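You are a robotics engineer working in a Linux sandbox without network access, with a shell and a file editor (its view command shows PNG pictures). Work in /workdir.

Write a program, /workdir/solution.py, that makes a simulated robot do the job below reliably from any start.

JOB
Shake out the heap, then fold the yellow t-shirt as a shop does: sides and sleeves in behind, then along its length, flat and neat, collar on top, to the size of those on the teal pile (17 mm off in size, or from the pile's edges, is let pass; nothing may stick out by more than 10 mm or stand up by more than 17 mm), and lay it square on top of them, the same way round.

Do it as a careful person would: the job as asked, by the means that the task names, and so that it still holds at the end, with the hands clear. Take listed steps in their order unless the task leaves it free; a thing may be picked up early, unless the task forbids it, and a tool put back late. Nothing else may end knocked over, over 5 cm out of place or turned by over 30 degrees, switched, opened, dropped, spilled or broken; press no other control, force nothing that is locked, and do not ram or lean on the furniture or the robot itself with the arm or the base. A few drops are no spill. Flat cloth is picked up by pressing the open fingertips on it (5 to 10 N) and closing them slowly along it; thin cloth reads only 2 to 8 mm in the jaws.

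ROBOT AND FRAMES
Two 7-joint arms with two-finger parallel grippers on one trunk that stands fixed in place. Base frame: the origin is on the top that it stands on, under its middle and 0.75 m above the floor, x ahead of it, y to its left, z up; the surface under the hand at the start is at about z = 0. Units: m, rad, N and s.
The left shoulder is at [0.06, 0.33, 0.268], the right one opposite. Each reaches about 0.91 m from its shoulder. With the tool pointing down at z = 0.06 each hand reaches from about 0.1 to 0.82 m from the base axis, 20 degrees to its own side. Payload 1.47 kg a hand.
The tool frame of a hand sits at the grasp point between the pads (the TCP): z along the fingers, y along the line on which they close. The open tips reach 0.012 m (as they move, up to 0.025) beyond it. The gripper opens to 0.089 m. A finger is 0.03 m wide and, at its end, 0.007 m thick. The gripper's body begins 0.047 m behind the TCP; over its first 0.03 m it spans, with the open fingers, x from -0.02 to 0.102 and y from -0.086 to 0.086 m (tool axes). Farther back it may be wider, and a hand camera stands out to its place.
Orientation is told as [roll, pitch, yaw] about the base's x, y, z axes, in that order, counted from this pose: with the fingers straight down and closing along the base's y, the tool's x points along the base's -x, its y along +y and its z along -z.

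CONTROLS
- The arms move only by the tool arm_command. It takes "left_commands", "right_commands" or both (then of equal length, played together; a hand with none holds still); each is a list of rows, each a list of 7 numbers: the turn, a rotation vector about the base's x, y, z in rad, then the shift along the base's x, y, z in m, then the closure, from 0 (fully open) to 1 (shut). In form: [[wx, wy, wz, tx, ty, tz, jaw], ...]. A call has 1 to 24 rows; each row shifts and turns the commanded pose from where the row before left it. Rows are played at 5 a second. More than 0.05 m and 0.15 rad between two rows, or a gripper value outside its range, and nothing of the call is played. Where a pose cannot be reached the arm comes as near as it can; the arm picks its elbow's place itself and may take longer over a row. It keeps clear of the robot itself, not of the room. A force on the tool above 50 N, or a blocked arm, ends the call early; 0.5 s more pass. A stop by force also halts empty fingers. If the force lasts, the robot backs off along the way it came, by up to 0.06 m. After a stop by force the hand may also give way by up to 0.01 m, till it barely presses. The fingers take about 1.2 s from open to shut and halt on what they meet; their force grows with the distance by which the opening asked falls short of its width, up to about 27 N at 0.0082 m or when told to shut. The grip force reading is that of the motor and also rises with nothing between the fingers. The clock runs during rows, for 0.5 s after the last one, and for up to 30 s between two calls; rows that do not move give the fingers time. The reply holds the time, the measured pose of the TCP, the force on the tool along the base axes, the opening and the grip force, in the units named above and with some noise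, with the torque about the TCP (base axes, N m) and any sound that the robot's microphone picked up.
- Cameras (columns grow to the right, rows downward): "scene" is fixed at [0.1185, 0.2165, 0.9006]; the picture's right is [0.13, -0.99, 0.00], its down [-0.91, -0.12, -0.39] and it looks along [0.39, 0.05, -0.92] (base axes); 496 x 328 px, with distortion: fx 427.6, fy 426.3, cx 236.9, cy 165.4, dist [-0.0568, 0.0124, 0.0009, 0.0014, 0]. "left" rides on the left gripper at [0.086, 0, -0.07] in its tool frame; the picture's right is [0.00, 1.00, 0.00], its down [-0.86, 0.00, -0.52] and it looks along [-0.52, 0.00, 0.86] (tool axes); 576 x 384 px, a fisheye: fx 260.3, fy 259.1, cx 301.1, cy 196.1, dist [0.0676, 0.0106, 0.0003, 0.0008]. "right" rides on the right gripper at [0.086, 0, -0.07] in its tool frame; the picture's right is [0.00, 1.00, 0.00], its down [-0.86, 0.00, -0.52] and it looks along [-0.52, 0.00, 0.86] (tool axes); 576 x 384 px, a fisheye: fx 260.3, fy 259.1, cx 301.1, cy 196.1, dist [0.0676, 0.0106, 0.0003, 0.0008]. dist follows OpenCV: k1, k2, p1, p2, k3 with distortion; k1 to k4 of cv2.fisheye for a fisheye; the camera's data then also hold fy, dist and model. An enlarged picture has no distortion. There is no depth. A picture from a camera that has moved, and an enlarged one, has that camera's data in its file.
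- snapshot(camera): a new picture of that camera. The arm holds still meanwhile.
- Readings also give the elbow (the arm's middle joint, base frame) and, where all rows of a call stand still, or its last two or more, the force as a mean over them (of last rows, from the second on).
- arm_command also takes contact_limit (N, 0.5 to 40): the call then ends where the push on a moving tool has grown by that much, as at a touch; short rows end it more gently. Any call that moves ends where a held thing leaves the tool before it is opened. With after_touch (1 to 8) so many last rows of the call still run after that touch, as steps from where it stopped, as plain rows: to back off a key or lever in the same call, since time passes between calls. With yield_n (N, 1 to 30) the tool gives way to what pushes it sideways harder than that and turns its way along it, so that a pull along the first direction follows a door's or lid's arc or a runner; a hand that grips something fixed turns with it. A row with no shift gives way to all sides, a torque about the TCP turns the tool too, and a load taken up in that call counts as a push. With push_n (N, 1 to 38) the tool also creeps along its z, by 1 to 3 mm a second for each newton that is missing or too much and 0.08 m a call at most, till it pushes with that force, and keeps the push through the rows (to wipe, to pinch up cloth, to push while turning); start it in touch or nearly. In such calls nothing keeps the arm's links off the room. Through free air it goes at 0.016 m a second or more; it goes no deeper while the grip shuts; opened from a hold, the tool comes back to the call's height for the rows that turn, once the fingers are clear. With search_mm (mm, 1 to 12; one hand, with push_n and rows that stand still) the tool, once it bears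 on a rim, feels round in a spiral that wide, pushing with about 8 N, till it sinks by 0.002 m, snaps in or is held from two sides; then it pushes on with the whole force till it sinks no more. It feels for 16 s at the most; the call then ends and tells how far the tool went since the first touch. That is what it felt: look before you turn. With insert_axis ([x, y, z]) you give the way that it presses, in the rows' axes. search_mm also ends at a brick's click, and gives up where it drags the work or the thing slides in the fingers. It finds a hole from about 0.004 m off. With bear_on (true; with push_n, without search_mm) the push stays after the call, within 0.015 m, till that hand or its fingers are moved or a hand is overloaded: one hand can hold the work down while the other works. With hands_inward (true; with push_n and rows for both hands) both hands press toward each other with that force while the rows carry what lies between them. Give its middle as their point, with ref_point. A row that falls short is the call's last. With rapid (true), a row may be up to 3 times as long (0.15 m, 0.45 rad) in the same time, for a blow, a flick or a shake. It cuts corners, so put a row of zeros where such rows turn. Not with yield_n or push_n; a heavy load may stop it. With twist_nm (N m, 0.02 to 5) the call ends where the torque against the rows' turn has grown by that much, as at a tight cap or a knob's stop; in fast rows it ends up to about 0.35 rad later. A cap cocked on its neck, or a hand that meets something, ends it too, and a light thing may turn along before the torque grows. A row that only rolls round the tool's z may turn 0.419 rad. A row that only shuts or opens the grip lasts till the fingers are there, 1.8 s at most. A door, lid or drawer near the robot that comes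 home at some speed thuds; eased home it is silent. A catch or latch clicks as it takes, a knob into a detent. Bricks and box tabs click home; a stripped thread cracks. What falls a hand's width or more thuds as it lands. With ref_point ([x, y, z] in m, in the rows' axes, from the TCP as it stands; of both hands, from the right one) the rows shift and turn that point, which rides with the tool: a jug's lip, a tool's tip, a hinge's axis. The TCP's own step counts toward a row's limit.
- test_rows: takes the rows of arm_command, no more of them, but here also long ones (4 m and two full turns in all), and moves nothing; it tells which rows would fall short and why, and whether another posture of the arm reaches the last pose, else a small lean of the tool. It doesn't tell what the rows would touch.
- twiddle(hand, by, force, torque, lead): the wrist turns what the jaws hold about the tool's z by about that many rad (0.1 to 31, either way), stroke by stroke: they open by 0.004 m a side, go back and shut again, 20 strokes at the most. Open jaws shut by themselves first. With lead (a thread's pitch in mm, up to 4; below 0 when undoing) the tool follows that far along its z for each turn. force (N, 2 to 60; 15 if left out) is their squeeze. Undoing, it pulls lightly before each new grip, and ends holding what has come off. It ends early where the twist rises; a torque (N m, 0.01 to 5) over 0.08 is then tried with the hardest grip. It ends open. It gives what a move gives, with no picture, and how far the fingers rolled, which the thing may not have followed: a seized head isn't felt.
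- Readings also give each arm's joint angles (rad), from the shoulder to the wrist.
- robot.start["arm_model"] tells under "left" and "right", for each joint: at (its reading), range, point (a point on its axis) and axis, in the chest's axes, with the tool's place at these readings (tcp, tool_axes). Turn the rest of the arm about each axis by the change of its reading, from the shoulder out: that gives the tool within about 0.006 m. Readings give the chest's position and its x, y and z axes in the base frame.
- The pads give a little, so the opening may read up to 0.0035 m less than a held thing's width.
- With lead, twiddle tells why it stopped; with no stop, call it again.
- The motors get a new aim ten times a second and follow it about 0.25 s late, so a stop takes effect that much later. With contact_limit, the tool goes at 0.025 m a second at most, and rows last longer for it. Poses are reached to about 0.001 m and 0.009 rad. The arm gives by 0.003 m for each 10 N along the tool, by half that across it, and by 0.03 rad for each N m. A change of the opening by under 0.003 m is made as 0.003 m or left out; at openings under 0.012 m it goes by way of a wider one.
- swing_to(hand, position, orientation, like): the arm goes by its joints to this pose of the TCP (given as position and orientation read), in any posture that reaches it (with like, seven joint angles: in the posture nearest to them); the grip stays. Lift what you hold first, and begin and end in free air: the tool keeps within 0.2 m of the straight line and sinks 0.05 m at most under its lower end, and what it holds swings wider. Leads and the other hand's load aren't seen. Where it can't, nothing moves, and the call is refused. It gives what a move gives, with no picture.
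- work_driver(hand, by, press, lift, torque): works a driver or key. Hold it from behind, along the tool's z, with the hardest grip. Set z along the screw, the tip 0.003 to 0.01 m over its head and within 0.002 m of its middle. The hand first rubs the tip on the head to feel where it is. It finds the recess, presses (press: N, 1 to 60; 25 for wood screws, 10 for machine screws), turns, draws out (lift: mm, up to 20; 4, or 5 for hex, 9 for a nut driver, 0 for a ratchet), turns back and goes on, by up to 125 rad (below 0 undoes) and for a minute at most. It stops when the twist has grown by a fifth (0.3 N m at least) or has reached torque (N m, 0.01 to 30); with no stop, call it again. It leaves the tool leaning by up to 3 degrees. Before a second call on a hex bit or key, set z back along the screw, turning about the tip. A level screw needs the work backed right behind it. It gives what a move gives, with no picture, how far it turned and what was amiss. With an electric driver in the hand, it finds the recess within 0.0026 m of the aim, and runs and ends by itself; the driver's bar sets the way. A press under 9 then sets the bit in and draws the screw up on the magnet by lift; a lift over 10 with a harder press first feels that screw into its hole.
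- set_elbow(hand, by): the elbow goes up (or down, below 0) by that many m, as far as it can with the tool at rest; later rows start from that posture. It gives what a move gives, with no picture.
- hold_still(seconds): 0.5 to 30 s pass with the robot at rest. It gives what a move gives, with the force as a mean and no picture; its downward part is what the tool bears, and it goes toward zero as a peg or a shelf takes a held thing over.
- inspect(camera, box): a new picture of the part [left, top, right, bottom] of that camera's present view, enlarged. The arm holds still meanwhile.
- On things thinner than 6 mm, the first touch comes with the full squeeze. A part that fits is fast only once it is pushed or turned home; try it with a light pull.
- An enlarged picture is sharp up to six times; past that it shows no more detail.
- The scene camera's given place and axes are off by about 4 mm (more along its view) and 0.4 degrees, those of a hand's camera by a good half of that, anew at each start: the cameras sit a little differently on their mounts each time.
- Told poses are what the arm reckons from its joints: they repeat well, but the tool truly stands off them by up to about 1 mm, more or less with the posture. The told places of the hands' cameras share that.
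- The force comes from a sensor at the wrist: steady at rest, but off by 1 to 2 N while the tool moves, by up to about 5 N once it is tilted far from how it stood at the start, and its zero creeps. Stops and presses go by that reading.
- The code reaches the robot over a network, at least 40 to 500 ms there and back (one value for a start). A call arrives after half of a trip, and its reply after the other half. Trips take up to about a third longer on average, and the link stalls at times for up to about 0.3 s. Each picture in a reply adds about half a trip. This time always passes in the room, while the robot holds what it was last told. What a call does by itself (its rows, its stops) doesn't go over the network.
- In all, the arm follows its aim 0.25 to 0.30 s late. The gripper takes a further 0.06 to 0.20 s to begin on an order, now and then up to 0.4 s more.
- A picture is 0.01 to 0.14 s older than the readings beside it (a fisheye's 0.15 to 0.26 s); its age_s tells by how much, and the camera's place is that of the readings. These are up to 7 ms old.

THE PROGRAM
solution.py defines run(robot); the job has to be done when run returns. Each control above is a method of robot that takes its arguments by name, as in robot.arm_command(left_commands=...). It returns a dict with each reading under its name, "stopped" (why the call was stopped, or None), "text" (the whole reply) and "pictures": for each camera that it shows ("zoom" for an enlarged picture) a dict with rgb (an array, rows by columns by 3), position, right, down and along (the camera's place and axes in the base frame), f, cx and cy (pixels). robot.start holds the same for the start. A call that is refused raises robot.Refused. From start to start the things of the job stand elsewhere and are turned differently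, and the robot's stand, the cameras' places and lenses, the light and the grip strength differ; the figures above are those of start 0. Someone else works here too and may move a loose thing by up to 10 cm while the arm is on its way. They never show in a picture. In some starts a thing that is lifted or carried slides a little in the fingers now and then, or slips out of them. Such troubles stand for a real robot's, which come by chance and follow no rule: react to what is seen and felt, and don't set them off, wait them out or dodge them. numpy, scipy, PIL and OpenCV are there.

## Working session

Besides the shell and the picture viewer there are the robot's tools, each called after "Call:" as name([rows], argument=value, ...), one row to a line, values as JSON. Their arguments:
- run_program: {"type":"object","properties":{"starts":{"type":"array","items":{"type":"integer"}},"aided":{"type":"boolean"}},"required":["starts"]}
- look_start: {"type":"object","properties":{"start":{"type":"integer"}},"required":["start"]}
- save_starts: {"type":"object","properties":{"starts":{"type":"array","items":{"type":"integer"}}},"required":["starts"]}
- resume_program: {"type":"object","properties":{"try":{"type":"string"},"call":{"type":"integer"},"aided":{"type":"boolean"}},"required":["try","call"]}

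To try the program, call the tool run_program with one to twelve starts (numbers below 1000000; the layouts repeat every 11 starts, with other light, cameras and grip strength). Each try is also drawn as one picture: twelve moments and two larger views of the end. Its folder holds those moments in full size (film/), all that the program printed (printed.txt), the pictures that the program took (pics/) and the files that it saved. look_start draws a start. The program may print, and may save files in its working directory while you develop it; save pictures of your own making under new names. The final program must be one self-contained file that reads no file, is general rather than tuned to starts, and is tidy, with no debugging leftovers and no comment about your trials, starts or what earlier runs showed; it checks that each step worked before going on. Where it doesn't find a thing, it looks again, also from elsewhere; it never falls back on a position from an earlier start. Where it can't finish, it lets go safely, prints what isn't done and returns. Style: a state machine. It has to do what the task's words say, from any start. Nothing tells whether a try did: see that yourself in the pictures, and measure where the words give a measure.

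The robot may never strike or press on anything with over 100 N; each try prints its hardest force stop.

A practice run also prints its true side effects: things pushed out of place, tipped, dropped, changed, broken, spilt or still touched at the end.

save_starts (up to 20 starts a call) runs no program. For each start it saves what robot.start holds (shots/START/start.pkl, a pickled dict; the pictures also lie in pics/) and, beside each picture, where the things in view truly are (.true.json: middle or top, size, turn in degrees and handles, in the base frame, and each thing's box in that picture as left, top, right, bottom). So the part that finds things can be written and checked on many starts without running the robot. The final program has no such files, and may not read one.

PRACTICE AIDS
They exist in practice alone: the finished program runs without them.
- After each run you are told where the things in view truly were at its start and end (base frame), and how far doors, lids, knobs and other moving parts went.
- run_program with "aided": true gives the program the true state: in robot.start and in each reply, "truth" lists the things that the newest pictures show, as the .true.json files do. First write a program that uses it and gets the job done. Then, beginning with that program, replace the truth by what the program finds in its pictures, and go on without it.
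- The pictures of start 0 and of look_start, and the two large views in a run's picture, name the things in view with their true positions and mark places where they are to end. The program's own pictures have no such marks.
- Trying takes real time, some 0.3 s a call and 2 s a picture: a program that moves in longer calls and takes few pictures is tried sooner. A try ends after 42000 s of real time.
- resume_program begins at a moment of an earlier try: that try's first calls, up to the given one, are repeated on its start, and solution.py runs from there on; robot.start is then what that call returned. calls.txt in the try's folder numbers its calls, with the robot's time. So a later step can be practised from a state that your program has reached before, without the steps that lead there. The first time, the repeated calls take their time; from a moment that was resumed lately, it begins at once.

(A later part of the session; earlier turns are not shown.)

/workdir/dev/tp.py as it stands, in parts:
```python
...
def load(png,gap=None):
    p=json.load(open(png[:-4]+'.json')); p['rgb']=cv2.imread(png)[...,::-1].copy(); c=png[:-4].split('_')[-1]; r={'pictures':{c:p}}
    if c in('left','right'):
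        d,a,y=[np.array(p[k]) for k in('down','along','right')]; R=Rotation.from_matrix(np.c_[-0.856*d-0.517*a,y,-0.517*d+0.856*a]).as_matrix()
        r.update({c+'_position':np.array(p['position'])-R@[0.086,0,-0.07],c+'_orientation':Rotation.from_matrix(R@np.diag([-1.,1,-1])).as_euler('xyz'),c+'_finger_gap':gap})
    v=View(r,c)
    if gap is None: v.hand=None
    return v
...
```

```bash
cd /workdir; cat dev/parts/3_job.py dev/parts/4_run.py
```

```text
# ---------------------------------------------------------------- the steps

PRESS_Z = 0.0005   # fingertips at this height press on flat cloth with 5 to 10 N
SPLAY = 0.16       # hands that pinch close together lean apart by this much
# The lines at which the hands let go of the shirt, clear of the pile and within both arms' reach.
SHAKEN = Axes(np.array([0.62, -0.27]), heading(0.0))
SPREAD = Axes(np.array([0.245, -0.29]), heading(0.2))
STRIP = Axes(np.array([0.375, -0.11]), heading(-0.52))
T = dict(open=0.012, hem_less=0.004, short=-0.006, gap4=0.064, lean4=-0.2, open4=0.04, sweep4=0.03, rise4=0.02, ahead=0.007,
         stride4=0.045, splay4=0.16, half6=0.058, in6=0.004, gap6=0.036)


def ridge(gap):
    """How deep in the jaws the top of a ridge lies that was pinched up from this opening."""
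    return gap / 2 - 0.004


def crosswise(axes, half, z, gap, splay=0.0):
    """Grips on both sides of the axes' origin whose jaws close along the axes."""
    yaw = wrap(angle(axes.up)) - 1.5 * np.pi
    grips = {hand: pose(axes.point(0, sign * half), z, yaw, -sign * splay * left_of(axes.up), gap)
             for hand, sign in SIDES}
    return both_cleared(grips, left_of(axes.up), 100)


def lengthwise(left, right, gap):
    """Grips on a line whose jaws close across it."""
    line = unit(left - right)
    grips = {'left': pose(left, PRESS_Z, angle(line) - 2 * np.pi, gap=gap),
             'right': pose(right, PRESS_Z, angle(line) - np.pi, gap=gap)}
    return both_cleared(grips, line, 100)


def tip_grips(left, right):
    """Grips just inside two opposite tips of a heap, each given as x, y and the height under it."""
    across = unit((left - right)[XY])
    jaws = heading(angle(across) + 0.25)
    lean = 0.4 * left_of(jaws) * np.sign(left_of(jaws) @ (right - SHOULDER['right'])[XY])
    left = pose(left[XY] - 0.012 * across, left[Z] + PRESS_Z, angle(across) - np.pi, gap=0.042)
    right = pose(right[XY] + 0.012 * across, right[Z] + PRESS_Z, angle(jaws) - 1.5 * np.pi, lean, 0.05)
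    return {'left': cleared('left', left, across, None, 100),
            'right': cleared('right', right, left_of(jaws), None, 100)}


def shake(hold, *stop):
    axes, along, z, lean = stop
    hold.carry(*((axes, along + sway, z, lean) for sway in (0.03, -0.03, 0.03, -0.03)), stride=0.07)


def shake_out(hold, goal):
    """Stretch the heap between the hands, shake it and lay it down moving away from the robot."""
    start = hold.start
    halfway = Axes((start.origin + [0.38, 0.0]) / 2, heading(angle(start.up) / 2))
    aloft = (Axes(np.array([0.37, np.clip(start.origin[1], -0.2, 0.03)]), goal.up), 0, 0.39, 0.3)
    hold.half = max(min(hold.half - 0.02, 0.2), 0.09)
    hold.carry((start, 0, 0.1, 0.1), (halfway, 0, 0.26, 0.2), aloft)
    hold.tauten(0.29 - hold.half, 0.008)
    hold.carry(aloft, (goal, -0.29, 0.41, 0.2))
    shake(hold, goal, -0.29, 0.41, 0.2)
    hold.carry((goal, -0.32, 0.34, 0.1), (goal, -0.27, 0.29, 0.15), (goal, -0.12, 0.12, 0.2),
               (goal, -0.01, 0.025, 0.25), (goal, 0, 0.012, 0.3))


def lay_flat(hold, goal):
    """Hang the shirt by its hem and lay it down, collar first, moving towards the robot."""
    hold.carry((goal, 0.22, 0.25, 0.6), (goal, 0.33, 0.42, 1.15), (goal, 0.39, 0.445, 1.35),
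               *[(goal, 0.4, 0.445, 1.35)] * 3)
    hold.carry((goal, 0.385, 0.41, 1.3), (goal, 0.33, 0.35, 1.1), (goal, 0.2, 0.215, 0.7),
               (goal, 0.06, 0.07, 0.4), (goal, 0.015, 0.022, 0.3), (goal, 0, 0.009, 0.3))


def fold_sides(hold, goal, top_width, hem_width):
    """Hang the shirt by one fold line; lay the far side down, then the front back over it."""
    def askew(along, by):
        return Axes(goal.point(along), heading(angle(goal.up) - by / hold.half)), 0

    reach = (top_width + hem_width) / 2 + 0.005
    slant, turn = (top_width - hem_width) / 2, reach - 0.025
    hold.half += 0.005
    hold.carry((goal, 0.02, 0.2, 0.2), (goal, 0, 0.37, 0.4))
    hold.half += 0.012
    hold.carry(*[(goal, 0, 0.38, 0.4)] * 3)
    hold.carry(*((*askew(2 * reach - z, 2 * slant), z, 0.3) for z in (0.355, 0.27)),
               (*askew(2 * reach - turn, slant), turn, 0.3, slant),
               (goal, reach - 0.033, reach - 0.043, 0.35, slant),
               (goal, 0.44 * reach, 0.55 * reach, 0.5, slant / 2), (goal, 0.02, 0.045, 0.6),
               (goal, 0, 0.012 + 0.82 * hold.depth, 0.6))


def fold_onto(hold, goal, hanging, top):
    """Hang the strip by its middle and lay it, ends first, on a pile whose far edge is the goal."""
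    start, lean, high = hold.start, T['lean4'], top + hanging
    hold.half += 0.005
    hold.carry((start, 0.02, 0.12, 0), (start, 0.03, high + 0.02, 0), (goal, 0.06, high + 0.02, 0),
               (goal, 0.055, high - 0.008, 0), (goal, 0.03, high - 0.008, 0), stride=T['stride4'])
    hold.carry(*((goal, -share * hanging, top + 0.008 + rise * hanging, lean * share)
                 for share, rise in ((0.21, 0.91), (0.46, 0.76), (0.73, 0.5), (0.92, 0.25), (1.02, 0.06))))


def nudge_sides(arms, axes, stations, half, top):
    """At each station along the axes, push both side edges in until they are this far from them."""
    def fingers(along, apart):
        return crosswise(Axes(axes.point(along), axes.up), apart + 0.015, top + 0.004, 0.044, 0.1)

    arms.travel({hand: alter(at, shift=(0, 0, 0.08)) for hand, at in fingers(stations[0], 0.13).items()})
    legs = []
    for along in stations:
        wide, tight = fingers(along, 0.13), fingers(along, half)
        legs += [wide, {**tight, 'rows': 4}, tight, {**wide, 'rows': 2}]
    arms.move(*legs)


def pat(arms, spots, up, top):
    """Press lightly on each of these spots of a folded shirt."""
    for spot in spots:
        at = cleared('left', pose(spot, top + 0.004, angle(up) - 1.5 * np.pi, gap=0.02))
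        arms.travel({'left': alter(at, z=top + 0.05)})
        arms.move({'left': at}, contact_limit=6.0)


def unfold(hold, goal):
    """Hang a folded shirt by its neck, shake it open and lay it down moving away from the robot."""
    start = hold.start
    halfway = Axes(np.array([0.35, -0.12]), unit(start.up + goal.up))
    hold.carry((start, -0.05, 0.18, 0.1), (halfway, 0, 0.4, 0.4), (goal, 0.11, 0.47, 0.8))
    shake(hold, goal, 0.11, 0.47, 0.8)
    shake(hold, goal, 0.11, 0.47, 0.8)
    hold.carry((goal, 0.03, 0.43, 0.5), (goal, 0.06, 0.38, 0.4), (goal, 0.27, 0.15, 0.3),
               (goal, 0.39, 0.03, 0.3), (goal, 0.4, 0.015, 0.3))


# ---------------------------------------------------------------- the state machine

State = Enum('State', 'FIND_PILE SHAKE_OUT LAY_FLAT FOLD_SIDES FOLD_LENGTH INSPECT NUDGE PAT UNFOLD DONE')
# The elbows' swivels, left and right, from which the arms keep apart through each state.
SWIVELS = {State.SHAKE_OUT: (-0.9, -0.3), State.LAY_FLAT: (-0.2, -0.75), State.FOLD_SIDES: (0.1, -0.3),
           State.FOLD_LENGTH: (0.3, 0.0), State.NUDGE: (0.0, 0.6), State.UNFOLD: (-0.4, 0.0)}
LOOKOUTS = (('left', (0.3, 0.2)), ('right', (0.35, -0.3)), ('left', (0.4, 0.0)), ('right', (0.3, -0.55)),
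            ('left', (0.4, 0.35)))
OFF_LIMIT, STICK_OUT_LIMIT, STAND_UP_LIMIT = 0.017, 0.010, 0.017
LAST_RESTART = 750   # s; after this the shirt is no longer unfolded to begin anew
LAST_STEP = 1250     # s; after this no step is begun
MOST_MISHAPS = 12


@dataclass
class Sight:
    """The shirt as last seen, and the middle of its print if that shows."""
    views: list
    shirt: Patch
    chest: np.ndarray


class Job:
    """Each state is a method that looks, acts and returns the next state."""

    def __init__(self, robot):
        self.arms = Arms(robot)
        self.first_views = [View(robot.start, hand) for hand in HANDS]
        self.lies = None      # axes about in the shirt's middle, towards its collar
        self.sight = None     # valid until the shirt is touched
        self.doubted = None   # where the shirt lay when it last seemed to have been moved
        self.pile, self.pile_top = None, 0.0
        self.result = None    # the folded shirt as last inspected
        self.nudges = self.pats = 0
        self.state, self.faults = State.FIND_PILE, []

    def run(self):
        steps = {State.FIND_PILE: self.find_pile, State.SHAKE_OUT: self.shake_out,
                 State.LAY_FLAT: self.lay_flat, State.FOLD_SIDES: self.fold_sides,
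                 State.FOLD_LENGTH: self.fold_length, State.INSPECT: self.inspect,
                 State.NUDGE: self.nudge, State.PAT: self.pat, State.UNFOLD: self.unfold}
        mishaps = 0
        while self.state is not State.DONE:
            if mishaps > MOST_MISHAPS or self.arms.time > LAST_STEP:
                self.faults = [f'the shirt is not folded and on the pile; it got as far as {self.state.name}']
                break
            try:
                self.state = steps[self.state]()
            except Mishap as mishap:
                print(f'{self.state.name}: {mishap}')
                mishaps += 1
                self.let_go()
        self.let_go()
        print('Not done: ' + '; '.join(self.faults) if self.faults else 'The shirt lies folded on the pile.')

    def let_go(self):
        """Lay down what the hands hold, and take them out of the way."""
        self.sight = None
        for move in (self.arms.set_down, self.arms.release, self.arms.park):
            with suppress(Mishap):
                move()

    def may_restart(self):
        return self.arms.time < LAST_RESTART

    # ------------------------------------------------------------ looking

    def take_views(self, hand, spots, z, yaw):
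        views = []
        for spot in spots:
            self.arms.travel({hand: cleared(hand, camera_pose(spot, z, yaw))})
            self.arms.rest()
            views.append(self.arms.view(hand))
        if len(views) > 1:
            level(views)
        return views

    def views_wide(self, y):
        y = np.clip(y, -0.42, 0.25)
        hand = 'left' if y > -0.1 else 'right'
        return self.take_views(hand, [(0.37, y + k) for k in (0.15, 0, -0.15)], 0.43, -1.5 * np.pi)

    def views_close(self, axes, span, base=0.0):
        spots = [axes.point(k * span) for k in (-1, 0, 1)]
        return self.take_views('left', spots, base + 0.305, angle(axes.up) - 1.5 * np.pi)

    def search(self, colour):
        """About where the cloth of this colour lies, looking from one place after another."""
        def largest(views):
            patches = [find_patch([view], Grid(*TABLE, 0.004), 0.02, colour) for view in views]
            return max(filter(None, patches), key=lambda patch: patch.area, default=None)

        patch = largest(self.first_views)
        for hand, spot in LOOKOUTS:
            if patch and patch.area > 0.012:
                return patch.centre
            self.first_views = []
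            self.arms.park()
            patch = largest(self.take_views(hand, [spot], 0.4, -1.5 * np.pi))
        raise Mishap('nothing of that colour is in sight')

    def behold(self, views, z):
        shirt = find_patch(views, Grid(*TABLE), z, yellowness)
        return shirt and Sight(views, shirt, find_print(views, shirt, z))

    def look(self, z=0.004, span=None):
        """The whole shirt: from close by if a span is given, else or failing that from higher up."""
        for attempt in range(4):
            self.arms.park(SWIVELS.get(self.state, AT_EASE))
            if self.sight is None:
                base = self.ground(self.lies.origin)
                if span and attempt < 2 and self.lies.origin[1] > -0.3:
                    views = self.views_close(self.lies, span, base)
                else:
                    views = self.views_wide(self.lies.origin[1])
                self.sight = self.behold(views, base + z)
            seen, self.sight = self.sight, None
            self.lies = Axes(seen.shirt.centre if seen else self.search(yellowness), self.lies.up)
            if seen and seen.shirt.whole:
                self.sight = seen
                return seen
        raise Mishap('the shirt cannot be seen in full')

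    def measure_pile(self, near):
        for _ in range(4):
            self.arms.park()
            views = self.views_close(near, 0.06, 0.04)
            grid = Grid.around(near.origin, 0.24, 0.0015)
            patch = find_patch(views, grid, 0.03, tealness, 0.02)
            if patch is None:
                near = Axes(self.search(tealness), near.up)
                continue
            middle = Grid.around(patch.centre, 0.06, 0.0015)
            top = float(np.median(heights(views, middle, 0, 0.12)))
            pile = fit_pile(find_patch(views, grid, top - 0.01, tealness, 0.01))
            if patch.whole and norm(pile.axes.origin - near.origin) < 0.03 and pile.axes.up @ near.up > 0.7:
                # A folded shirt's rounded edges and soft top reach a little beyond what is measured.
                self.pile = replace(pile, length=pile.length + 0.006, width=pile.width + 0.006)
                self.pile_top = top + 0.005
                return
            near = pile.axes
        raise Mishap('the pile cannot be measured')

    def beyond_pile(self, points):
        """How far points lie outside the pile's edges; below zero inside them."""
        return (np.abs(self.pile.axes.local(points)) - self.pile.size / 2).max(-1)

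    def ground(self, point):
        return self.pile_top if self.beyond_pile(point) < 0 else 0.0

    def clear_of_pile(self, line):
        """A line to let go at, shifted to the right if the pile is in the way."""
        shift = np.clip(self.pile.axes.origin[1] - 0.03, -0.1, 0)
        return Axes(line.origin + [0, shift], line.up)

    # ------------------------------------------------------------ taking hold

    def has_moved(self, grips):
        """Whether the cloth round the hovering hands differs from the last sight of it."""
        shirt = self.sight.shirt
        if self.doubted is not None and norm(shirt.centre - self.doubted) < 0.005:
            return False
        outer, inner = cv2.dilate(shirt.mask, disc(7)) > 0, cv2.erode(shirt.mask, disc(7)) > 0
        for hand, at in grips.items():
            score, seen = fuse([self.arms.view(hand)], shirt.grid, at[Z] + 0.004, yellowness)
            wrong = shirt.grid.points(seen & np.where(score > 0, ~outer, inner))
            if np.sum(norm(wrong - at[XY]) < 0.045) * shirt.grid.cell ** 2 > 0.0004:
                self.doubted = shirt.centre
                return True
        return False

    def take(self, grips, **hold):
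        self.first_views = []
        self.arms.travel({hand: alter(at, shift=(0, 0, 0.11)) for hand, at in grips.items()}, 0.08)
        if self.has_moved(grips):
            raise Mishap('the shirt has been moved')
        self.sight = None
        self.arms.pinch(grips)
        return Hold(self.arms, grips, **hold)

    def tips(self, sight):
        """Two tips to stretch the shirt by: the sleeves' ends if they can be told, else the farthest."""
        outline = sight.shirt.outline
        outline = outline[np.abs(self.beyond_pile(outline)) > 0.025]
        if len(outline) < 20:
            raise Mishap('the shirt has no edge that can be pinched')
        hem = find_hem(sight.shirt, sight.chest)
        tips = sleeve_ends(outline, hem) if hem else diameter(outline)
        tips = tips if (tips[0] - tips[1]) @ heading(0.8) > 0 else tips[::-1]
        return [np.r_[tip, self.ground(tip)] for tip in tips]

    # ------------------------------------------------------------ the states

    def find_pile(self):
        self.arms.move({hand: alter(at, z=0.24, shift=(-0.02, 0, 0)) for hand, at in self.arms.at.items()})
        self.measure_pile(Axes(self.search(tealness), heading(0)))
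        self.lies = Axes(self.search(yellowness), heading(0))
        return State.SHAKE_OUT

    def shake_out(self):
        sight = self.look(span=0.07 if self.first_views else None)
        goal = self.clear_of_pile(SHAKEN)
        hold = self.take(tip_grips(*self.tips(sight)))
        self.lies = Axes(goal.point(-0.15), goal.up)
        shake_out(hold, goal)
        self.arms.release()
        return State.LAY_FLAT

    def lay_flat(self):
        sight = self.look()
        hem = find_hem(sight.shirt, sight.chest)
        goal = self.clear_of_pile(SPREAD)
        if hem is None or hem.axes.up @ goal.up < -0.2:
            return State.SHAKE_OUT
        line = Axes(hem.axes.point(0.013), hem.axes.up)
        hold = self.take(crosswise(line, hem.width / 2 - 0.018, PRESS_Z, 0.042))
        self.lies = Axes(goal.point(0.2), goal.up)
        lay_flat(hold, goal)
        self.arms.release()
        return State.FOLD_SIDES

    def fold_sides(self):
        sight = self.look()
        spread = fit_spread(sight.shirt, sight.chest)
        if spread is None:
            return State.SHAKE_OUT
        if spread.axes.up @ SPREAD.up < 0.85:
            return State.LAY_FLAT
        # The strip is made narrow, since its folds roll outwards each time that it hangs.
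        width, gap = self.pile.width - T['open'], 0.04
        at_top, at_hem = width / 2, width / 2 - T['hem_less']
        shoulder = spread.axes.point(spread.ends([at_top])[0, 1] - 0.017, at_top)
        hem = spread.axes.point(spread.ends([at_hem])[0, 0] + 0.014, at_hem)
        goal = self.clear_of_pile(STRIP)
        hold = self.take(lengthwise(shoulder, hem, gap), depth=ridge(gap))
        self.lies = Axes(goal.point(width / 2), left_of(goal.up))
        fold_sides(hold, goal, width + 0.008, width - 0.002)
        self.arms.release()
        return State.FOLD_LENGTH

    def fold_length(self):
        self.measure_pile(self.pile.axes)
        sight = self.look(0.008, span=0.135)
        if self.beyond_pile(self.lies.origin) < 0.02:
            return State.INSPECT
        strip = fit_box(sight.shirt, self.lies.up)
        if not is_strip(strip, sight.chest, self.pile) and self.may_restart():
            return State.UNFOLD if strip.fill > 0.75 else State.SHAKE_OUT
        panel, gap = self.pile.length - T['short'] - 0.004, T['gap4']
        line, width = strip.across(strip.length / 2 - panel)
        hold = self.take(crosswise(line, width / 2 - 0.016, PRESS_Z + 0.003, gap, SPLAY), splay=T['splay4'])
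        self.lies, self.nudges, self.pats = self.pile.axes, 0, 0
        goal = Axes(self.lies.point(self.pile.length / 2 + T['ahead']), self.lies.up)
        fold_onto(hold, goal, panel - ridge(gap), self.pile_top)
        self.arms.release(T['open4'], np.r_[-T['sweep4'] * goal.up, T['rise4']])
        return State.INSPECT

    def inspect(self):
        self.result = result = Result(self.look(0.012, span=0.06), self.pile, self.pile_top)
        self.faults = result.faults()
        if self.nudges < 3 and (result.box.width > self.pile.width + 0.008 or result.box.stick_out() > 0.007):
            return State.NUDGE
        if self.pats < 1:
            return State.PAT
        if not self.faults or not self.may_restart():
            return State.DONE
        print('INSPECT: ' + '; '.join(self.faults))
        return State.UNFOLD

    def nudge(self):
        self.arms.park(SWIVELS[self.state])
        half = self.pile.width / 2 - 0.018 - 0.005 * self.nudges
        self.sight, self.nudges = None, self.nudges + 1
        nudge_sides(self.arms, self.result.box.axes, (0.062, 0.034, 0.0), half, self.pile_top)
        return State.INSPECT

    def pat(self):
        self.sight, self.pats = None, self.pats + 1
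        pat(self.arms, [self.result.bump], self.pile.axes.up, self.pile_top)
        return State.INSPECT

    def unfold(self):
        sight = self.look(0.012, span=0.09)
        box = fit_box(sight.shirt, self.lies.up)
        line = box.shoulders(T['in6'], T['half6'])
        grips = crosswise(line, T['half6'], self.ground(box.axes.origin) + PRESS_Z, T['gap6'], 0.2)
        goal = self.clear_of_pile(SPREAD)
        hold = self.take(grips, depth=ridge(T['gap6']), splay=0.25)
        self.lies = Axes(goal.point(0.2), goal.up)
        unfold(hold, goal)
        self.arms.release()
        return State.LAY_FLAT


def is_strip(box, chest, pile):
    return (chest is not None and box.axes.local(chest)[0] > 0 and box.fill > 0.8
            and np.all(np.abs(box.size - pile.size * [2, 1]) < [0.06, 0.03]))


class Result:
    """The folded shirt on the pile, held against the job's measures."""

    def __init__(self, sight, pile, pile_top):
        self.sight, self.pile, self.pile_top = sight, pile, pile_top
        self.box = fit_box(sight.shirt, pile.axes.up)
        self.bump, self.stand_up = find_bump(sight.views, sight.shirt, pile_top)

    def faults(self):
        sight, pile, box = self.sight, self.pile, self.box
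        outline = pile.axes.local(sight.shirt.outline)
        teal = find_patch(sight.views, sight.shirt.grid, self.pile_top - 0.015, tealness, 0.0005)
        shift = (np.abs(pile.axes.local(teal.outline)) - pile.size / 2).max() if teal else 0
        edges = np.abs(np.abs([outline.min(0), outline.max(0)]) - pile.size / 2).max()
        measures = (('its size is off', np.abs(box.size - pile.size).max(), OFF_LIMIT),
                    ("it is off the pile's edges", edges, OFF_LIMIT),
                    ('the pile has been moved', shift, OFF_LIMIT),
                    ('a part sticks out', box.stick_out(), STICK_OUT_LIMIT),
                    ('a part stands up', self.stand_up, STAND_UP_LIMIT))
        log('MEASURES', [round(1000 * float(m[1])) for m in measures], mm(pile.axes.local(self.bump)))
        faults = [f'{what} by {1000 * value:.0f} mm' for what, value, limit in measures if value > limit]
        if sight.chest is None or box.axes.local(sight.chest)[0] > 0:
            faults.append('its front does not lie on top the right way round')
        return faults


def run(robot):
    Job(robot).run()
```

```bash
cd /workdir; cat dev/m7.py dev/spy.py dev/hooks.py dev/mk.sh dev/all.sh; cat dev/ends.py dev/sv.py; head -c 600 dev/ids.py
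```

```text
class J(Dev):
    def may_restart(s): return False
    def before(s,tag):
        if s.arms.time>480: raise Stop('time')
RA=dict(open4=0.03,rise4=0.0,ahead=0.012); RC=dict(sweep4=0.0,rise4=0.002,lean4=0.0,ahead=0.005); F=dict(stride4=0.1)
VAR=[dict(**RA),dict(),dict(**RC),dict(open=0.018,**F),dict(open=0.018,**RA),dict(open=0.006),dict(**F),dict(open=0.018,**RC),
     dict(open=0.006,**RA,**F),dict(splay4=0.4),dict(open=0.018,splay4=0.4),dict(gap4=0.05)]
def run(robot):
    i=(which(robot)-100)%12
    T.update(VAR[i])
    log('variant',i,T); go(J(Spy(robot)))

def mm(v): return np.round(np.asarray(v,float)*1e3).astype(int).tolist() if np.isfinite(v).all() else np.round(np.asarray(v,float)*1e3).tolist()
def boxlog(tag,b):
    s=np.linspace(-0.47,0.47,11)*b.length; e=crossings(b.outline,s)
    log('BOX',tag,mm(b.axes.origin),'%.3f'%angle(b.axes.up),'len',mm(b.length),'wid',mm(b.width),'fill %.2f'%b.fill,'R',mm(e[:,0]),'L',mm(e[:,1]))
_lv=level
def level(V):
    z=V[0].position[2]; _lv(V); log('LEVEL %.4f'%(V[0].position[2]-z))
TAGS=dict(find_pile='pile0',shake_out='shake',lay_flat='flat',fold_sides='sides',fold_length='length',nudge='nudge',pat='pat',inspect='end',unfold='unfold')
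class Stop(Exception): pass
class Dev(Job):
    def before(s,tag): pass
    def after(s,tag,nxt): return nxt
    def measure_pile(s,near):
        spy=s.arms.robot; t=spy.tag; spy.tag='pile'; Job.measure_pile(s,near); boxlog('pile %.4f'%s.pile_top,s.pile); spy.tag=t
    def look(s,*a,**k):
        spy=s.arms.robot; g=Job.look(s,*a,**k); tr(spy,spy.tag); log('SEEN',mm(g.shirt.centre),'area %.3f'%g.shirt.area,g.chest)
        if spy.tag in('length','place','end','unfold'):
            b=fit_box(g.shirt,s.lies.up); boxlog(dict(length='strip',place='packet').get(spy.tag,spy.tag),b)
            if spy.tag=='end': log('OFF',mm(s.pile.axes.local(b.axes.origin)),'%.1f deg'%np.degrees(wrap(angle(b.axes.up)-angle(s.pile.axes.up))))
        return g
def _wrap(name,tag):
    def f(s):
        s.arms.robot.tag=tag; log('STATE',tag,'%.0f'%s.arms.time); s.before(tag)
        try: nxt=getattr(Job,name)(s)
        except Mishap as m: log('MISHAP',m); raise
        return s.after(tag,nxt)
    setattr(Dev,name,f)
for _n,_t in TAGS.items(): _wrap(_n,_t)
def go(j):
    try: j.run()
    except Stop as m: print('stop',m)
    except Exception as m:
        import traceback; log(traceback.format_exc()[-600:]); print('CRASH',j.arms.robot.tag,repr(m)[:80])
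# ---- dev hooks
import time,re
T0=time.time(); LOG=open('log.txt','a',buffering=1)
def log(*x): print(*x,file=LOG)
class Spy:
    def __init__(s,r): s.r=r; s.start=r.start; s.Refused=r.Refused; s.n=0; s.truth=None; s.tag=''; s.L=r.start
    def __getattr__(s,k):
        def f(**kw):
            L=getattr(s.r,k)(**kw); s.n+=1
            for t in L.get('truth',[]) or []:
                if t['name'].startswith('yellow'): s.truth=t
            if k in('snapshot','inspect'): log('PIC #%d'%s.n,s.tag,kw['camera'],s.L.get(kw['camera']+'_finger_gap'))
            else:
                s.L=L; log('[%4.0fs t=%.1f #%d] %s'%(time.time()-T0,L['time'],s.n,s.tag),k,max([len(v) for v in kw.values() if isinstance(v,list)] or [0]),*['%s %s f%s g%.4f'%(h[0],np.round(L[h+'_position'],3).tolist(),L[h+'_force'],L[h+'_finger_gap']) for h in HANDS],'q',np.round(L['left_joint angles'],2).tolist(),np.round(L['right_joint angles'],2).tolist())
                x=[l for l in L['text'].split('\n') if not re.match(r'(time|left_|right_|chest|truth)',l)]
                if any(w in ' '.join(x) for w in('short','stopp','reach','thud')): log('   TEXT',' '.join(x)[:420])
            return L
        return f
def tr(spy,tag):
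    t=spy.truth
    if t: log('  TRUTH',tag,t['own_corners'],'neck',t['neck'],'top',t['top_z'],'open',t['lies_open'])
#!/bin/sh
# mk.sh tail... : parts + hooks + ids + tails -> solution.py
cd /workdir; cat dev/parts/*.py dev/hooks.py dev/ids.py dev/spy.py "$@" > solution.py; python3 -m py_compile solution.py; date
#!/bin/sh
cd /workdir; L=${*:-100 101 102 103 104 105 106 107 108 109 110 111}
(for n in $L; do python3 dev/mockrun.py $n 2>&1 | tail -1 | cut -c1-200 > /tmp/m$n.txt & done; wait); for n in $L; do cat /tmp/m$n.txt; done; rm -f log.txt
"""ends.py RUN: every inspection of each try"""
import sys,glob,re,numpy as np
for d in sorted(glob.glob(f'runs/{sys.argv[1]}_start*'),key=lambda s:int(s.split('start')[1])):
    o=d.split('start')[1]; last=''; top=0
    for l in open(d+'/log.txt'):
        if l.startswith('STATE') and l.split()[1]!='end': last=l.split()[1][:3]
        if l.startswith('BOX pile'): pt=l.split()[2][3:]
        if 'TRUTH end' in l: top=float(l.split('top')[1].split()[0])*1e3-42
        if l.startswith('MISHAP'): o+=' !'+l[7:40].strip()
        m=re.match(r'BOX (\w+).* len (\d+) wid (\d+) fill (\S+) R (\[.*?\]) L (\[.*?\])',l)
        if m and m[1]=='strip': w=np.array(eval(m[6].replace('nan','0')))-eval(m[5].replace('nan','0')); o+=' s%s/%d,%d,%d p%s'%(m[2],w[1],w[5],w[7:9].mean(),pt)
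        if m and m[1]=='end': o+=' |%s %sx%s t%d'%(last,m[2],m[3],top)
        if l.startswith('OFF'): o+=' '+l[4:-5].replace(' ','')
        if l.startswith('MEASURES'): v=eval(l[9:l.index(']')+1]); o+=' e%d o%d u%d'%(v[1],v[3],v[4])
    print(o)
"""sv.py RUN tag [h] [starts]: orthoviews of a stage (h: with height maps)"""
from tp import *
import os
run,tag=sys.argv[1:3]; hm='h' in sys.argv[3:]; only=[a for a in sys.argv[3:] if a.isdigit()]; ims=[]; lab=[]
for d in runs(run):
    n=d.split('start')[1]
    if only and n not in only: continue
    S=sets(d); seen=set()
    for k,(t,c,V,L) in enumerate(S):
        if t!=tag: continue
        seen.add(k)
        K=os.environ.get('K','1'); 
        if (k!=max(i for i,s in enumerate(S) if s[0]==tag) if K=='last' else len(seen)!=int(K)): continue
        z=0.004; ax=boxof(L); base=0
        if t.startswith('end'): ax=[boxof(s[3]) for s in S[:k] if s[0].startswith('pile') and boxof(s[3])][-1]; z=0.055; g=RGrid(ax,0.165,0.14,0.001); base=0.036
        elif t=='length': g=RGrid(ax,0.25,0.14,0.0012); z=0.012
        elif t=='place': g=RGrid(ax,0.165,0.14,0.001); z=0.02
        elif t=='shake': g=Grid.around(V[1].position,0.2,0.001)
        else: g=Grid(0.18,0.72,-0.57,0.0,0.0015)
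        im=paint(V[1:2] if t in('place','end','end2') else V,g,z); T_=truth(L)
        if T_:
            for p,col in zip(T_[0],[(0,0,255),(0,0,255),(255,0,0),(255,0,0),(0,160,0)]): dots(im,g,p,col,4)
        if t in('place','end','end2','length'):
            for s in(-1,1):
                cv2.line(im,px(g,ax.point(-.3,s*.0945)),px(g,ax.point(.3,s*.0945)),(255,255,255),1)
                if t!='length': cv2.line(im,px(g,ax.point(s*.1145,-.3)),px(g,ax.point(s*.1145,.3)),(255,255,255),1)
        ims.append(im); lab.append(n+(' top %.0f'%(T_[1]*1e3-(42 if base else 0)) if T_ else ''))
        if hm: ims.append(cmap(heights(V,g,base-0.01,base+0.07,0.002),base,base+0.05)); lab.append('')
n=len(ims); cols=min(n,6 if n<=12 else 8); mont(ims,'view/a.png',cols,min(1500//cols,420),lab)
IDS={3: [0.3468, 0.4429, 0.3423], 108: [0.364, 0.5276, 0.321], 102: [0.4143, 0.5103, 0.3483], 106: [0.3683, 0.5241, 0.3043], 8: [0.3927, 0.4073, 0.2711], 5: [0.379, 0.5167, 0.3238], 17: [0.369, 0.5242, 0.3524], 9: [0.371, 0.5222, 0.3367], 2: [0.3742, 0.4045, 0.3288], 11: [0.3218, 0.4257, 0.3655], 13: [0.3228, 0.4577, 0.3729], 6: [0.3435, 0.4812, 0.3349], 14: [0.3728, 0.5211, 0.3126], 19: [0.4077, 0.4214, 0.3036], 109: [0.4091, 0.5236, 0.3302], 100: [0.3776, 0.389, 0.2988], 104: [0.3935, 0.5051, 0.3195], 105: [0.4527, 0.4738, 0.2701], 103: [0.3826, 0.5351, 0.3731], 111: [0.4047, 0.5119, 0.2842]
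```

```bash
cd /workdir; python3 dev/ends.py 022; K=1 python3 dev/sv.py 022 end h; grep -h "TRUTH end" runs/022_start100/log.txt | head -2; python3 - <<'E'
import json,glob
f=sorted(glob.glob('shots/100/pics/*scene.true.json'))[0]
for t in json.load(open(f)): print(str(t)[:700])
E
```

```text
100 s439/177,177,178 p433 |len 235x234 t40 [-16,0]-1.5 e26 o16 u14 |nud 234x197 t45 [-21,-10]0.4 e24 o4 u19 |nud 234x188 t46 [-23,-17]0.2 e26 o6 u18 |pat 231x194 t41 [-23,-20]-1.1 e25 o5 u8
101 s435/158,179,184 p411 |len 241x226 t44 [0,-1]-3.9 e22 o9 u17 |nud 237x194 t49 [-7,-10]-1.4 e13 o5 u21 |pat 237x196 t42 [-7,-11]-1.3 e15 o6 u11 |nud 237x189 t44 [-10,-13]-0.5 e16 o6 u14
102 s444/157,176,182 p399 |len 234x233 t40 [0,2]-2.9 e24 o14 u10 |nud 231x199 t43 [-6,-8]-1.3 e15 o6 u12 |nud 231x195 t44 [-9,-16]-1.3 e18 o7 u12 |nud 231x193 t46 [-11,-22]-1.5 e23 o10 u14 |pat 236x195 t43 [-9,-24]-2.1 e24 o5 u10
103 s429/173,171,174 p414 |len 231x219 t42 [-3,2]0.6 e19 o11 u13 |nud 234x199 t45 [-6,-5]-2.0 e13 o4 u18 |nud 234x188 t47 [-11,-13]-4.4 e18 o3 u18 |pat 235x194 t42 [-11,-16]-6.0 e22 o4 u9
104 s434/170,178,178 p419 |len 227x218 t41 [-14,0]1.7 e19 o10 u12 |nud 227x188 t44 [-14,-1]1.7 e17 o3 u14 |pat 227x193 t42 [-15,0]2.7 e17 o5 u14 |nud 227x182 t43 [-14,-3]1.8 e16 o6 u13
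105 s437/185,190,193 p403 |len 244x232 t47 [-3,-1]-0.7 e23 o6 u13 |nud 244x207 t47 [-6,-7]-1.5 e17 o10 u13 |nud 248x202 t44 [-9,-13]-2.7 e22 o12 u13 |nud 252x198 t45 [-13,-20]-4.9 e27 o13 u15 |pat 251x199 t43 [-13,-23]-5.4 e27 o11 u13
106 s437/169,180,180 p419 |len 229x232 t44 [-3,0]-0.2 e23 o13 u15 |nud 231x196 t48 [-3,-5]-0.4 e7 o4 u17 |pat 231x198 t45 [-4,-2]1.2 e7 o2 u17 |nud 233x192 t45 [-4,-7]0.4 e7 o8 u16 |nud 237x188 t46 [-4,-8]-0.0 e9 o11 u15
107 s439/171,177,178 p407 |len 229x215 t44 [-4,0]0.5 e15 o13 u16 |nud 232x198 t48 [-5,-1]-0.9 e7 o7 u18 |nud 231x197 t50 [-7,-3]-1.9 e11 o12 u19 |nud 233x196 t50 [-7,-3]-2.2 e12 o14 u18 |pat 232x197 t44 [-7,-7]-3.8 e13 o11 u12
108 s439/181,189,191 p425 |len 233x237 t40 [-5,-2]-1.1 e27 o8 u18 |nud 234x211 t46 [-5,-3]-0.8 e13 o7 u23 |nud 236x201 t48 [-5,-4]-1.6 e11 o5 u23 |nud 237x198 t49 [-5,-5]-2.1 e10 o10 u23 |pat 236x198 t45 [-6,-7]-2.7 e10 o8 u18
109 s435/181,182,181 p408 |len 241x223 t42 [-5,-1]-0.3 e19 o10 u12 |nud 245x200 t42 [-5,-2]-1.2 e12 o5 u13 |nud 245x198 t42 [-5,-1]-0.6 e13 o8 u14 |nud 246x195 t43 [-6,0]-0.3 e15 o10 u15 |pat 248x196 t41 [-6,-3]-1.3 e15 o8 u12
110 s437/172,175,176 p411 |len 234x212 t49 [-11,-1]-1.8 e16 o11 u18 |nud 237x193 t50 [-11,-4]-3.2 e15 o7 u18 |pat 238x196 t42 [-11,-6]-3.8 e15 o7 u11 |nud 239x182 t43 [-11,-6]-4.0 e15 o4 u11
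111 s439/174,187,181 p393 |len 234x235 t49 [-8,2]1.9 e27 o12 u20 |nud 235x200 t55 [-11,-9]-0.3 e14 o4 u28 |nud 237x196 t58 [-15,-23]-1.6 e23 o8 u30 |nud 237x193 t58 [-19,-39]-2.9 e35 o11 u30 |pat 234x193 t48 [-18,-41]-4.4 e40 o7 u19
  TRUTH end [[0.215, 0.196, 0.044], [0.241, 0.083, 0.044], [0.241, 0.121, 0.048], [0.239, 0.131, 0.051]] neck [0.281, 0.168, 0.043] top 0.082 open 0.32
  TRUTH end [[0.221, 0.173, 0.046], [0.238, 0.073, 0.049], [0.239, 0.108, 0.049], [0.238, 0.115, 0.051]] neck [0.284, 0.148, 0.043] top 0.087 open 0.29
time_s
things
```

View /workdir/view/a.png

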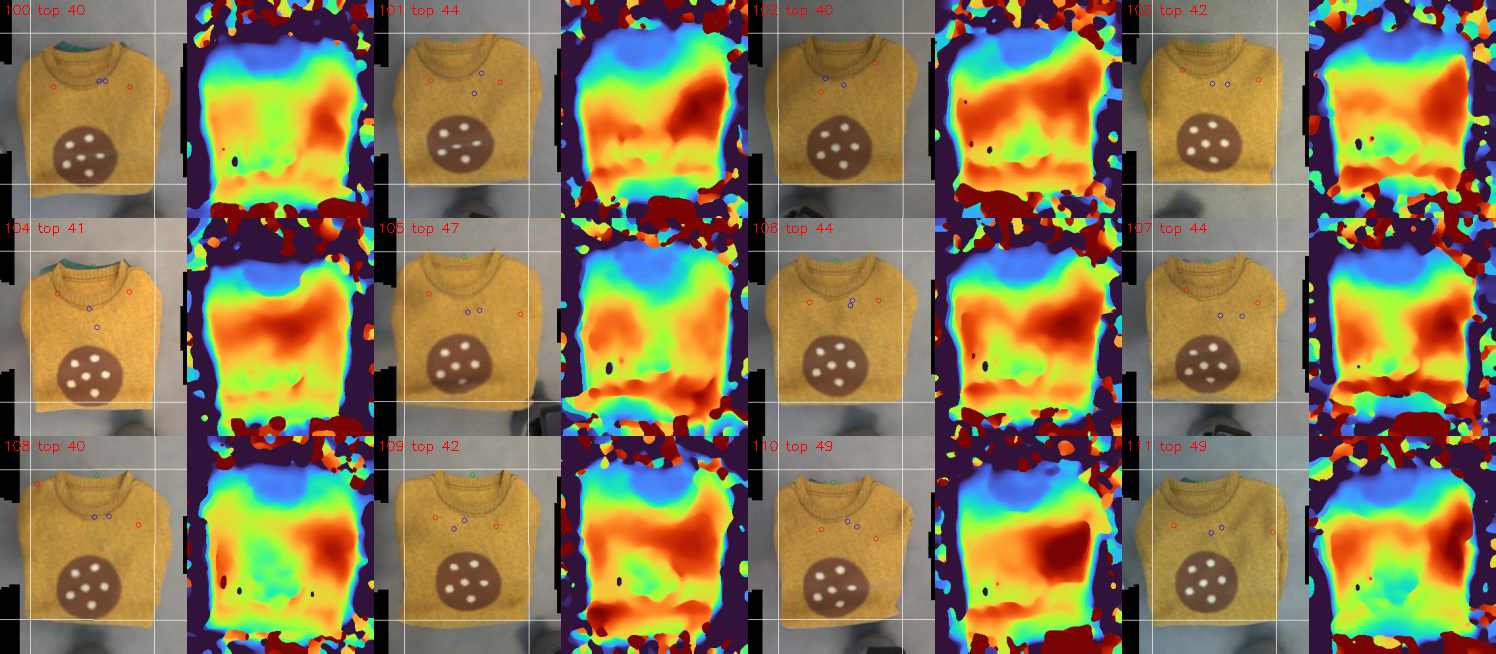

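```bash
cd /workdir; python3 - <<'E'
import json,glob
f=sorted(glob.glob('shots/100/pics/*scene.true.json'))[0]
for t in json.load(open(f))['things']: print(str(t)[:900])
E
ls runs/022_start106; tail -c 2500 runs/022_start106/printed.txt; cat dev/mockrun.py dev/fake.py dev/mv.py dev/swv.py | head -120
```

```text
{'name': 'yellow t-shirt', 'centre': [0.497, 0.276, 0.032], 'corners': [[0.381, 0.225, 0.008], [0.456, 0.176, 0.002], [0.595, 0.35, 0.004], [0.545, 0.379, 0.004]], 'top_z': 0.111, 'own_corners': [[0.491, 0.355, 0.001], [0.501, 0.283, 0.001], [0.4, 0.224, 0.001], [0.573, 0.333, 0.001]], 'lies_open': 0.21, 'neck': [0.477, 0.192, 0.005], 'box': [150, 171, 239, 281]}
{'name': 'letter e tile', 'centre': [0.575, 0.241, 0.626], 'size': [0.018, 0.018, 0.024], 'yaw': -90.0, 'tilt': 0, 'foot_top_z': [0.614, 0.638], 'box': [-25, 250, -10, 283]}
{'name': 'letter m tile', 'centre': [0.575, 0.29, 0.626], 'size': [0.018, 0.018, 0.024], 'yaw': -90.0, 'tilt': 0, 'foot_top_z': [0.614, 0.638], 'box': [-24, 314, 26, 337]}
{'name': 'folded teal t-shirt', 'centre': [0.2, 0.133, 0.031], 'size': [0.189, 0.229, 0.021], 'yaw': -78.0, 'tilt': 0, 'foot_top_z': [0.021, 0.042], 'box': [216, 31, 339, 148]}
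{'name': 'letter tray', 'centre': [0.625, 0.29, 0.614], 'size': [0.27, 0.175, 0.008], 'yaw': -90.0, 'tilt': 0, 'foot_top_z': [0.61, 0.618], 'box': [-26, 152, 79, 338]}
{'name': 'folded teal t-shirt', 'centre': [0.206, 0.139, 0.01], 'size': [0.189, 0.229, 0.021], 'yaw': -78.0, 'tilt': 0, 'foot_top_z': [-0.002, 0.022], 'box': [216, 89, 335, 150]}
calls.txt
film
film.png
log.txt
pics
printed.txt
solution.py
Not done: a part sticks out by 11 mm
exec(open('dev/fake.py').read())
for n in map(int,sys.argv[1:]):
    rng=np.random.default_rng(n); m=Mock(n,False); W={}; S=g['Spy'].__init__
    def init(s,r): S(s,r); m.spy=s
    g['Spy'].__init__=init; ac=m.arm_command
    def cmd(**k):
        c=len(m.warn); r=ac(**k)
        for _,w in m.warn[c:]:
            for a,v in w.items(): W[m.spy.tag+' '+a]=min(v,W.get(m.spy.tag+' '+a,9))
        return r
    m.arm_command=cmd; g['run'](m); g['Spy'].__init__=S
    print(n,'%.0f sw %.3f'%(m.t,m.swing),*['%s %.3f;'%(k,v) for k,v in W.items() if v<(0.1 if ' j' in k else -0.01 if 'unreach' in k else 0)][:5],flush=True)
"""run the tail on the mock with faked perception, to catch typos"""
import sys; sys.path.insert(0,'dev')
from mock import *
from tp import load,pics,runs
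g={'__name__':'__main__'}; exec(open('solution.py').read(),g); A=np.array
def poly(ax,P,chest=None):
    ax=Ax(ax.origin+rng.normal(0,0.012,2),hd(g['angle'](ax.up)+rng.normal(0,0.06))); G=g['Grid'](*g['TABLE']); import cv2; m=np.zeros(G.shape,np.uint8); Q=A([ax.point(*p) for p in P]); cv2.fillPoly(m,[np.round((G.corner-Q)/G.cell)[:,::-1].astype(np.int32)],1)
    return g['Sight']([],g['Patch'].largest(G,m>0,np.ones(G.shape,bool),0.004),None if chest is None else ax.point(chest))
Ax=g['Axes']; hd=g['heading']; rect=lambda l,w:[(-l/2,-w/2),(l/2,-w/2),(l/2,w/2),(-l/2,w/2)]
tee=[(0,-.16),(.27,-.16),(.29,-.245),(.42,-.17),(.43,0),(.42,.17),(.29,.245),(.27,.16),(0,.16)]
def behold(j,v,z):
    t=j.arms.robot.tag; L=j.lies; c=j.clear_of_pile
    return {'shake':lambda:poly(Ax(A([.48,.28]),hd(.5)),[(-.12,0),(0,-.08),(.12,0),(0,.08)]) if L.origin[1]>0 else poly(c(g['SPREAD']),tee,.26),
      'flat':lambda:poly(c(Ax(A([.34,-.29]),hd(0))),[(0,-.16),(.27,-.245),(.3,0),(.27,.245),(0,.16)],.26),'sides':lambda:poly(c(g['SPREAD']),tee,.26),
      'length':lambda:poly(L,rect(.435,.18),.04)}.get(t,lambda:poly(j.pile.axes,rect(.224,.21 if j.nudges<1 else .188),-.06))()
def mp(j,near):
    j.arms.park(); j.views_close(near,.06,.04); P=[t for t in j.arms.robot.start['truth'] if t['name'].startswith('folded')][0]
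    j.pile=g['fit_box'](poly(Ax(A(P['centre'][:2])+eval(os.environ.get('DP','0')),hd(np.radians(P['yaw']+90))),rect(.226,.186)).shirt,hd(0)); j.pile_top=.041
g['Job'].behold=behold; g['Job'].measure_pile=mp; g['Job'].has_moved=lambda *a:False; g['Job'].search=lambda j,c:A([.48,.28]) if c is g['yellowness'] else A([.2,.08])
g['find_bump']=lambda v,s,b:(s.centre+[.06,-.05],.01); g['find_patch']=lambda *a:None
_t=g['Hold'].tauten; g['Hold'].tauten=lambda h,most,ease:_t(h,max(.245-h.half,.001) if most>.1 else .002,ease)
import io,contextlib,os
exec(os.environ.get('X',''),g)
"""mv.py N: verbose mock run"""
exec(open('dev/fake.py').read())
n=int(sys.argv[1]); rng=np.random.default_rng(int(os.environ.get('SEED',n))); m=Mock(n,False); S=g['Spy'].__init__
def init(s,r): S(s,r); m.spy=s
g['Spy'].__init__=init; ac=m.arm_command
def cmd(**k):
    c=len(m.warn); r=ac(**k)
    for _,w in m.warn[c:]:
        w={a:round(v,3) for a,v in w.items() if v<(0.1 if ' j' in a else -0.005 if 'unreach' in a else 0)}
        if w: print(m.spy.tag,m.calls,w,*[np.round(r[h+k_],2) for h in('left','right') for k_ in('_position','_joint angles')])
    return r
m.arm_command=cmd; g['run'](m)
"""record the tool paths between parkings, replay them with the pinv model for several swivels, print margins"""
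import sys,io,contextlib; sys.path.insert(0,'dev')
exec(open('dev/fake.py').read()); S0=g['Spy'].__init__
B=np.arange(-1.2,1.21,0.3); H=('left','right')
def fkv(K,q):
    n=len(q); R=np.tile(np.eye(3),(n,1,1)); t=np.zeros((n,3)); P=[];A=[]
    for i in range(7):
        P.append(R@K.pt[i]+t); A.append(R@K.ax[i]); Q=Rot.from_rotvec((q[:,i]-K.q0[i])[:,None]*K.ax[i]).as_matrix()
        t=t+np.einsum('nij,nj->ni',R,K.pt[i]-Q@K.pt[i]); R=R@Q
    return R@K.tcp+t,R@K.R,np.stack(P,1),np.stack(A,1)
def play(K,q,W):
    out=[]; p0,R0=W[0]; jump=np.zeros(len(q)); marg=np.full(len(q),9.)
    for p1,R1 in W[1:]:
        rv=Rot.from_matrix(R1@R0.T).as_rotvec(); qo=q.copy(); d=max(np.linalg.norm(p1-p0)/0.05,np.linalg.norm(rv)/0.15)
        if d>1e-6:
          for j in list(np.linspace(0,1,int(2+2*d))[1:])+[1]:
            pp,RR,P,A=fkv(K,q); e=np.c_[p0+(p1-p0)*j-pp,0.3*Rot.from_matrix(Rot.from_rotvec(rv*j).as_matrix()@R0@RR.transpose(0,2,1)).as_rotvec()]
            Jt=np.concatenate([np.cross(A,pp[:,None]-P),0.3*A],2); q=q+(Jt@np.linalg.solve(Jt.transpose(0,2,1)@Jt+4e-4*np.eye(6),e[...,None]))[...,0]
        if d>1e-6 or not out: pp,RR,P,A=fkv(K,q); T=pp-0.247*RR[:,:,2]; t=np.linspace(0,1,5)[:,None,None]; S=np.concatenate([P[:,1]+(P[:,3]-P[:,1])*t[2:],P[:,3]+(P[:,4]-P[:,3])*t[1:],[T,T+0.08*RR[:,:,2],T+0.16*RR[:,:,2]]]).transpose(1,0,2)
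        m=np.minimum(q-K.lim[:,0],K.lim[:,1]-q); m[:,3]+=0.3; marg=np.minimum(marg,m.min(1)); jump=np.maximum(jump,np.abs(q-qo).max(1)/max(d,1)); out.append(S); p0,R0=p1,R1
    return np.array(out),marg,jump,q
res={}
for n in map(int,sys.argv[1:]):
    segs=[]
    class M(Mock):
        def check(s,note): pass
        def solve(s,h): return s.q[h],0
        def reply(s,pics=None):
            s.jump=0; r=Mock.reply(s,pics)
            for h in H: r.update({h+'_position':list(s.cmd[h][0]),h+'_orientation':Rot.from_matrix(s.cmd[h][1]@R0.T).as_euler('xyz').tolist()})
            return r
        def row_done(s):
            if segs:
                for h in H: segs[-1][h].append(tuple(s.cmd[h]))
    rng=np.random.default_rng(n); m=M(n,False); m.jump=0
    def init(s,r): S0(s,r); m.spy=s
    g['Spy'].__init__=init
    def unwind(a,h,sw):
        if h=='left': segs.append({'tag':m.spy.tag})
        at=a.at[h]; sg=1 if h=='left' else -1; az=g['azimuth'](h,at[:2]); segs[-1][h]=[tuple(m.cmd[h])]
        segs[-1]['q'+h]=np.array([g['joints_for'](m.start,h,*m.cmd[h],[-sg*az-b,-0.3,b,2.3,0,1.1,sg*(at[3]-az+np.pi)]) for b in B])
    g['Arms'].unwind=unwind
    with contextlib.redirect_stdout(io.StringIO()): g['run'](m)
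    for s in segs:
        if s['tag'] not in os.environ.get('ONLY',s['tag']): continue
        o={h:play(m.K[h],s['q'+h].copy(),s[h]) for h in H}; sc={}
        for h in H:
            S,marg,jump,q=o[h]; pole=np.hypot(S[...,0]+0.02,S[...,1]).min((0,2))-0.07; low=S[:,:,:7,2].min((0,2))-0.12
            sc[h]=np.array([marg,jump,np.minimum(pole,low),np.abs(q-np.c_[q[:,0]*0,q[:,1],q[:,2]*0,q[:,3:]])[:,[0,2]].max(1)])
        D=np.linalg.norm(o['left'][0][::2,:,None,:,None]-o['right'][0][::2,None,:,None,:],axis=-1).min((0,3,4))-0.095
        res.setdefault(s['tag'],[]).append((sc,D))
np.set_printoptions(linewidth=200,precision=2,suppress=True)
for tag,L in res.items():
    D=np.min([d for _,d in L],0); sc={h:np.array([s[h] for s,_ in L]) for h in H}; v={}
    for h in H: a=sc[h]; v[h]=(a[:,0].min(0),a[:,1].max(0),a[:,2].min(0),a[:,3].max(0))
    ok={h:np.minimum.reduce([v[h][0]/0.6,(0.9-v[h][1])/0.4,v[h][2]/0.04,np.full(len(B),1.)]) for h in H}
    S=np.minimum(np.minimum(ok['left'][:,None],ok['right']),D/0.02)-0.03*(v['left'][3][:,None]+v['right'][3]); i,j=np.unravel_index(S.argmax(),S.shape)
    print(tag,'best %.1f %.1f'%(B[i],B[j]),'arms %.3f'%D[i,j],*['%s lim %.2f jump %.2f room %.3f wind %.1f'%(h[0],*[x[k] for x in v[h]]) for h,k in zip(H,(i,j))],'| L',np.round(np.clip(S[:,j],-1,1),1),'R',np.round(np.clip(S[i],-1,1),1))
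    if tag in os.environ.get('TAGS',''):
        for h in H: print('  ',h,'lim',v[h][0],'jump',v[h][1],'room',v[h][2],'wind',v[h][3])
        print(np.round(D*1e3).astype(int))
```

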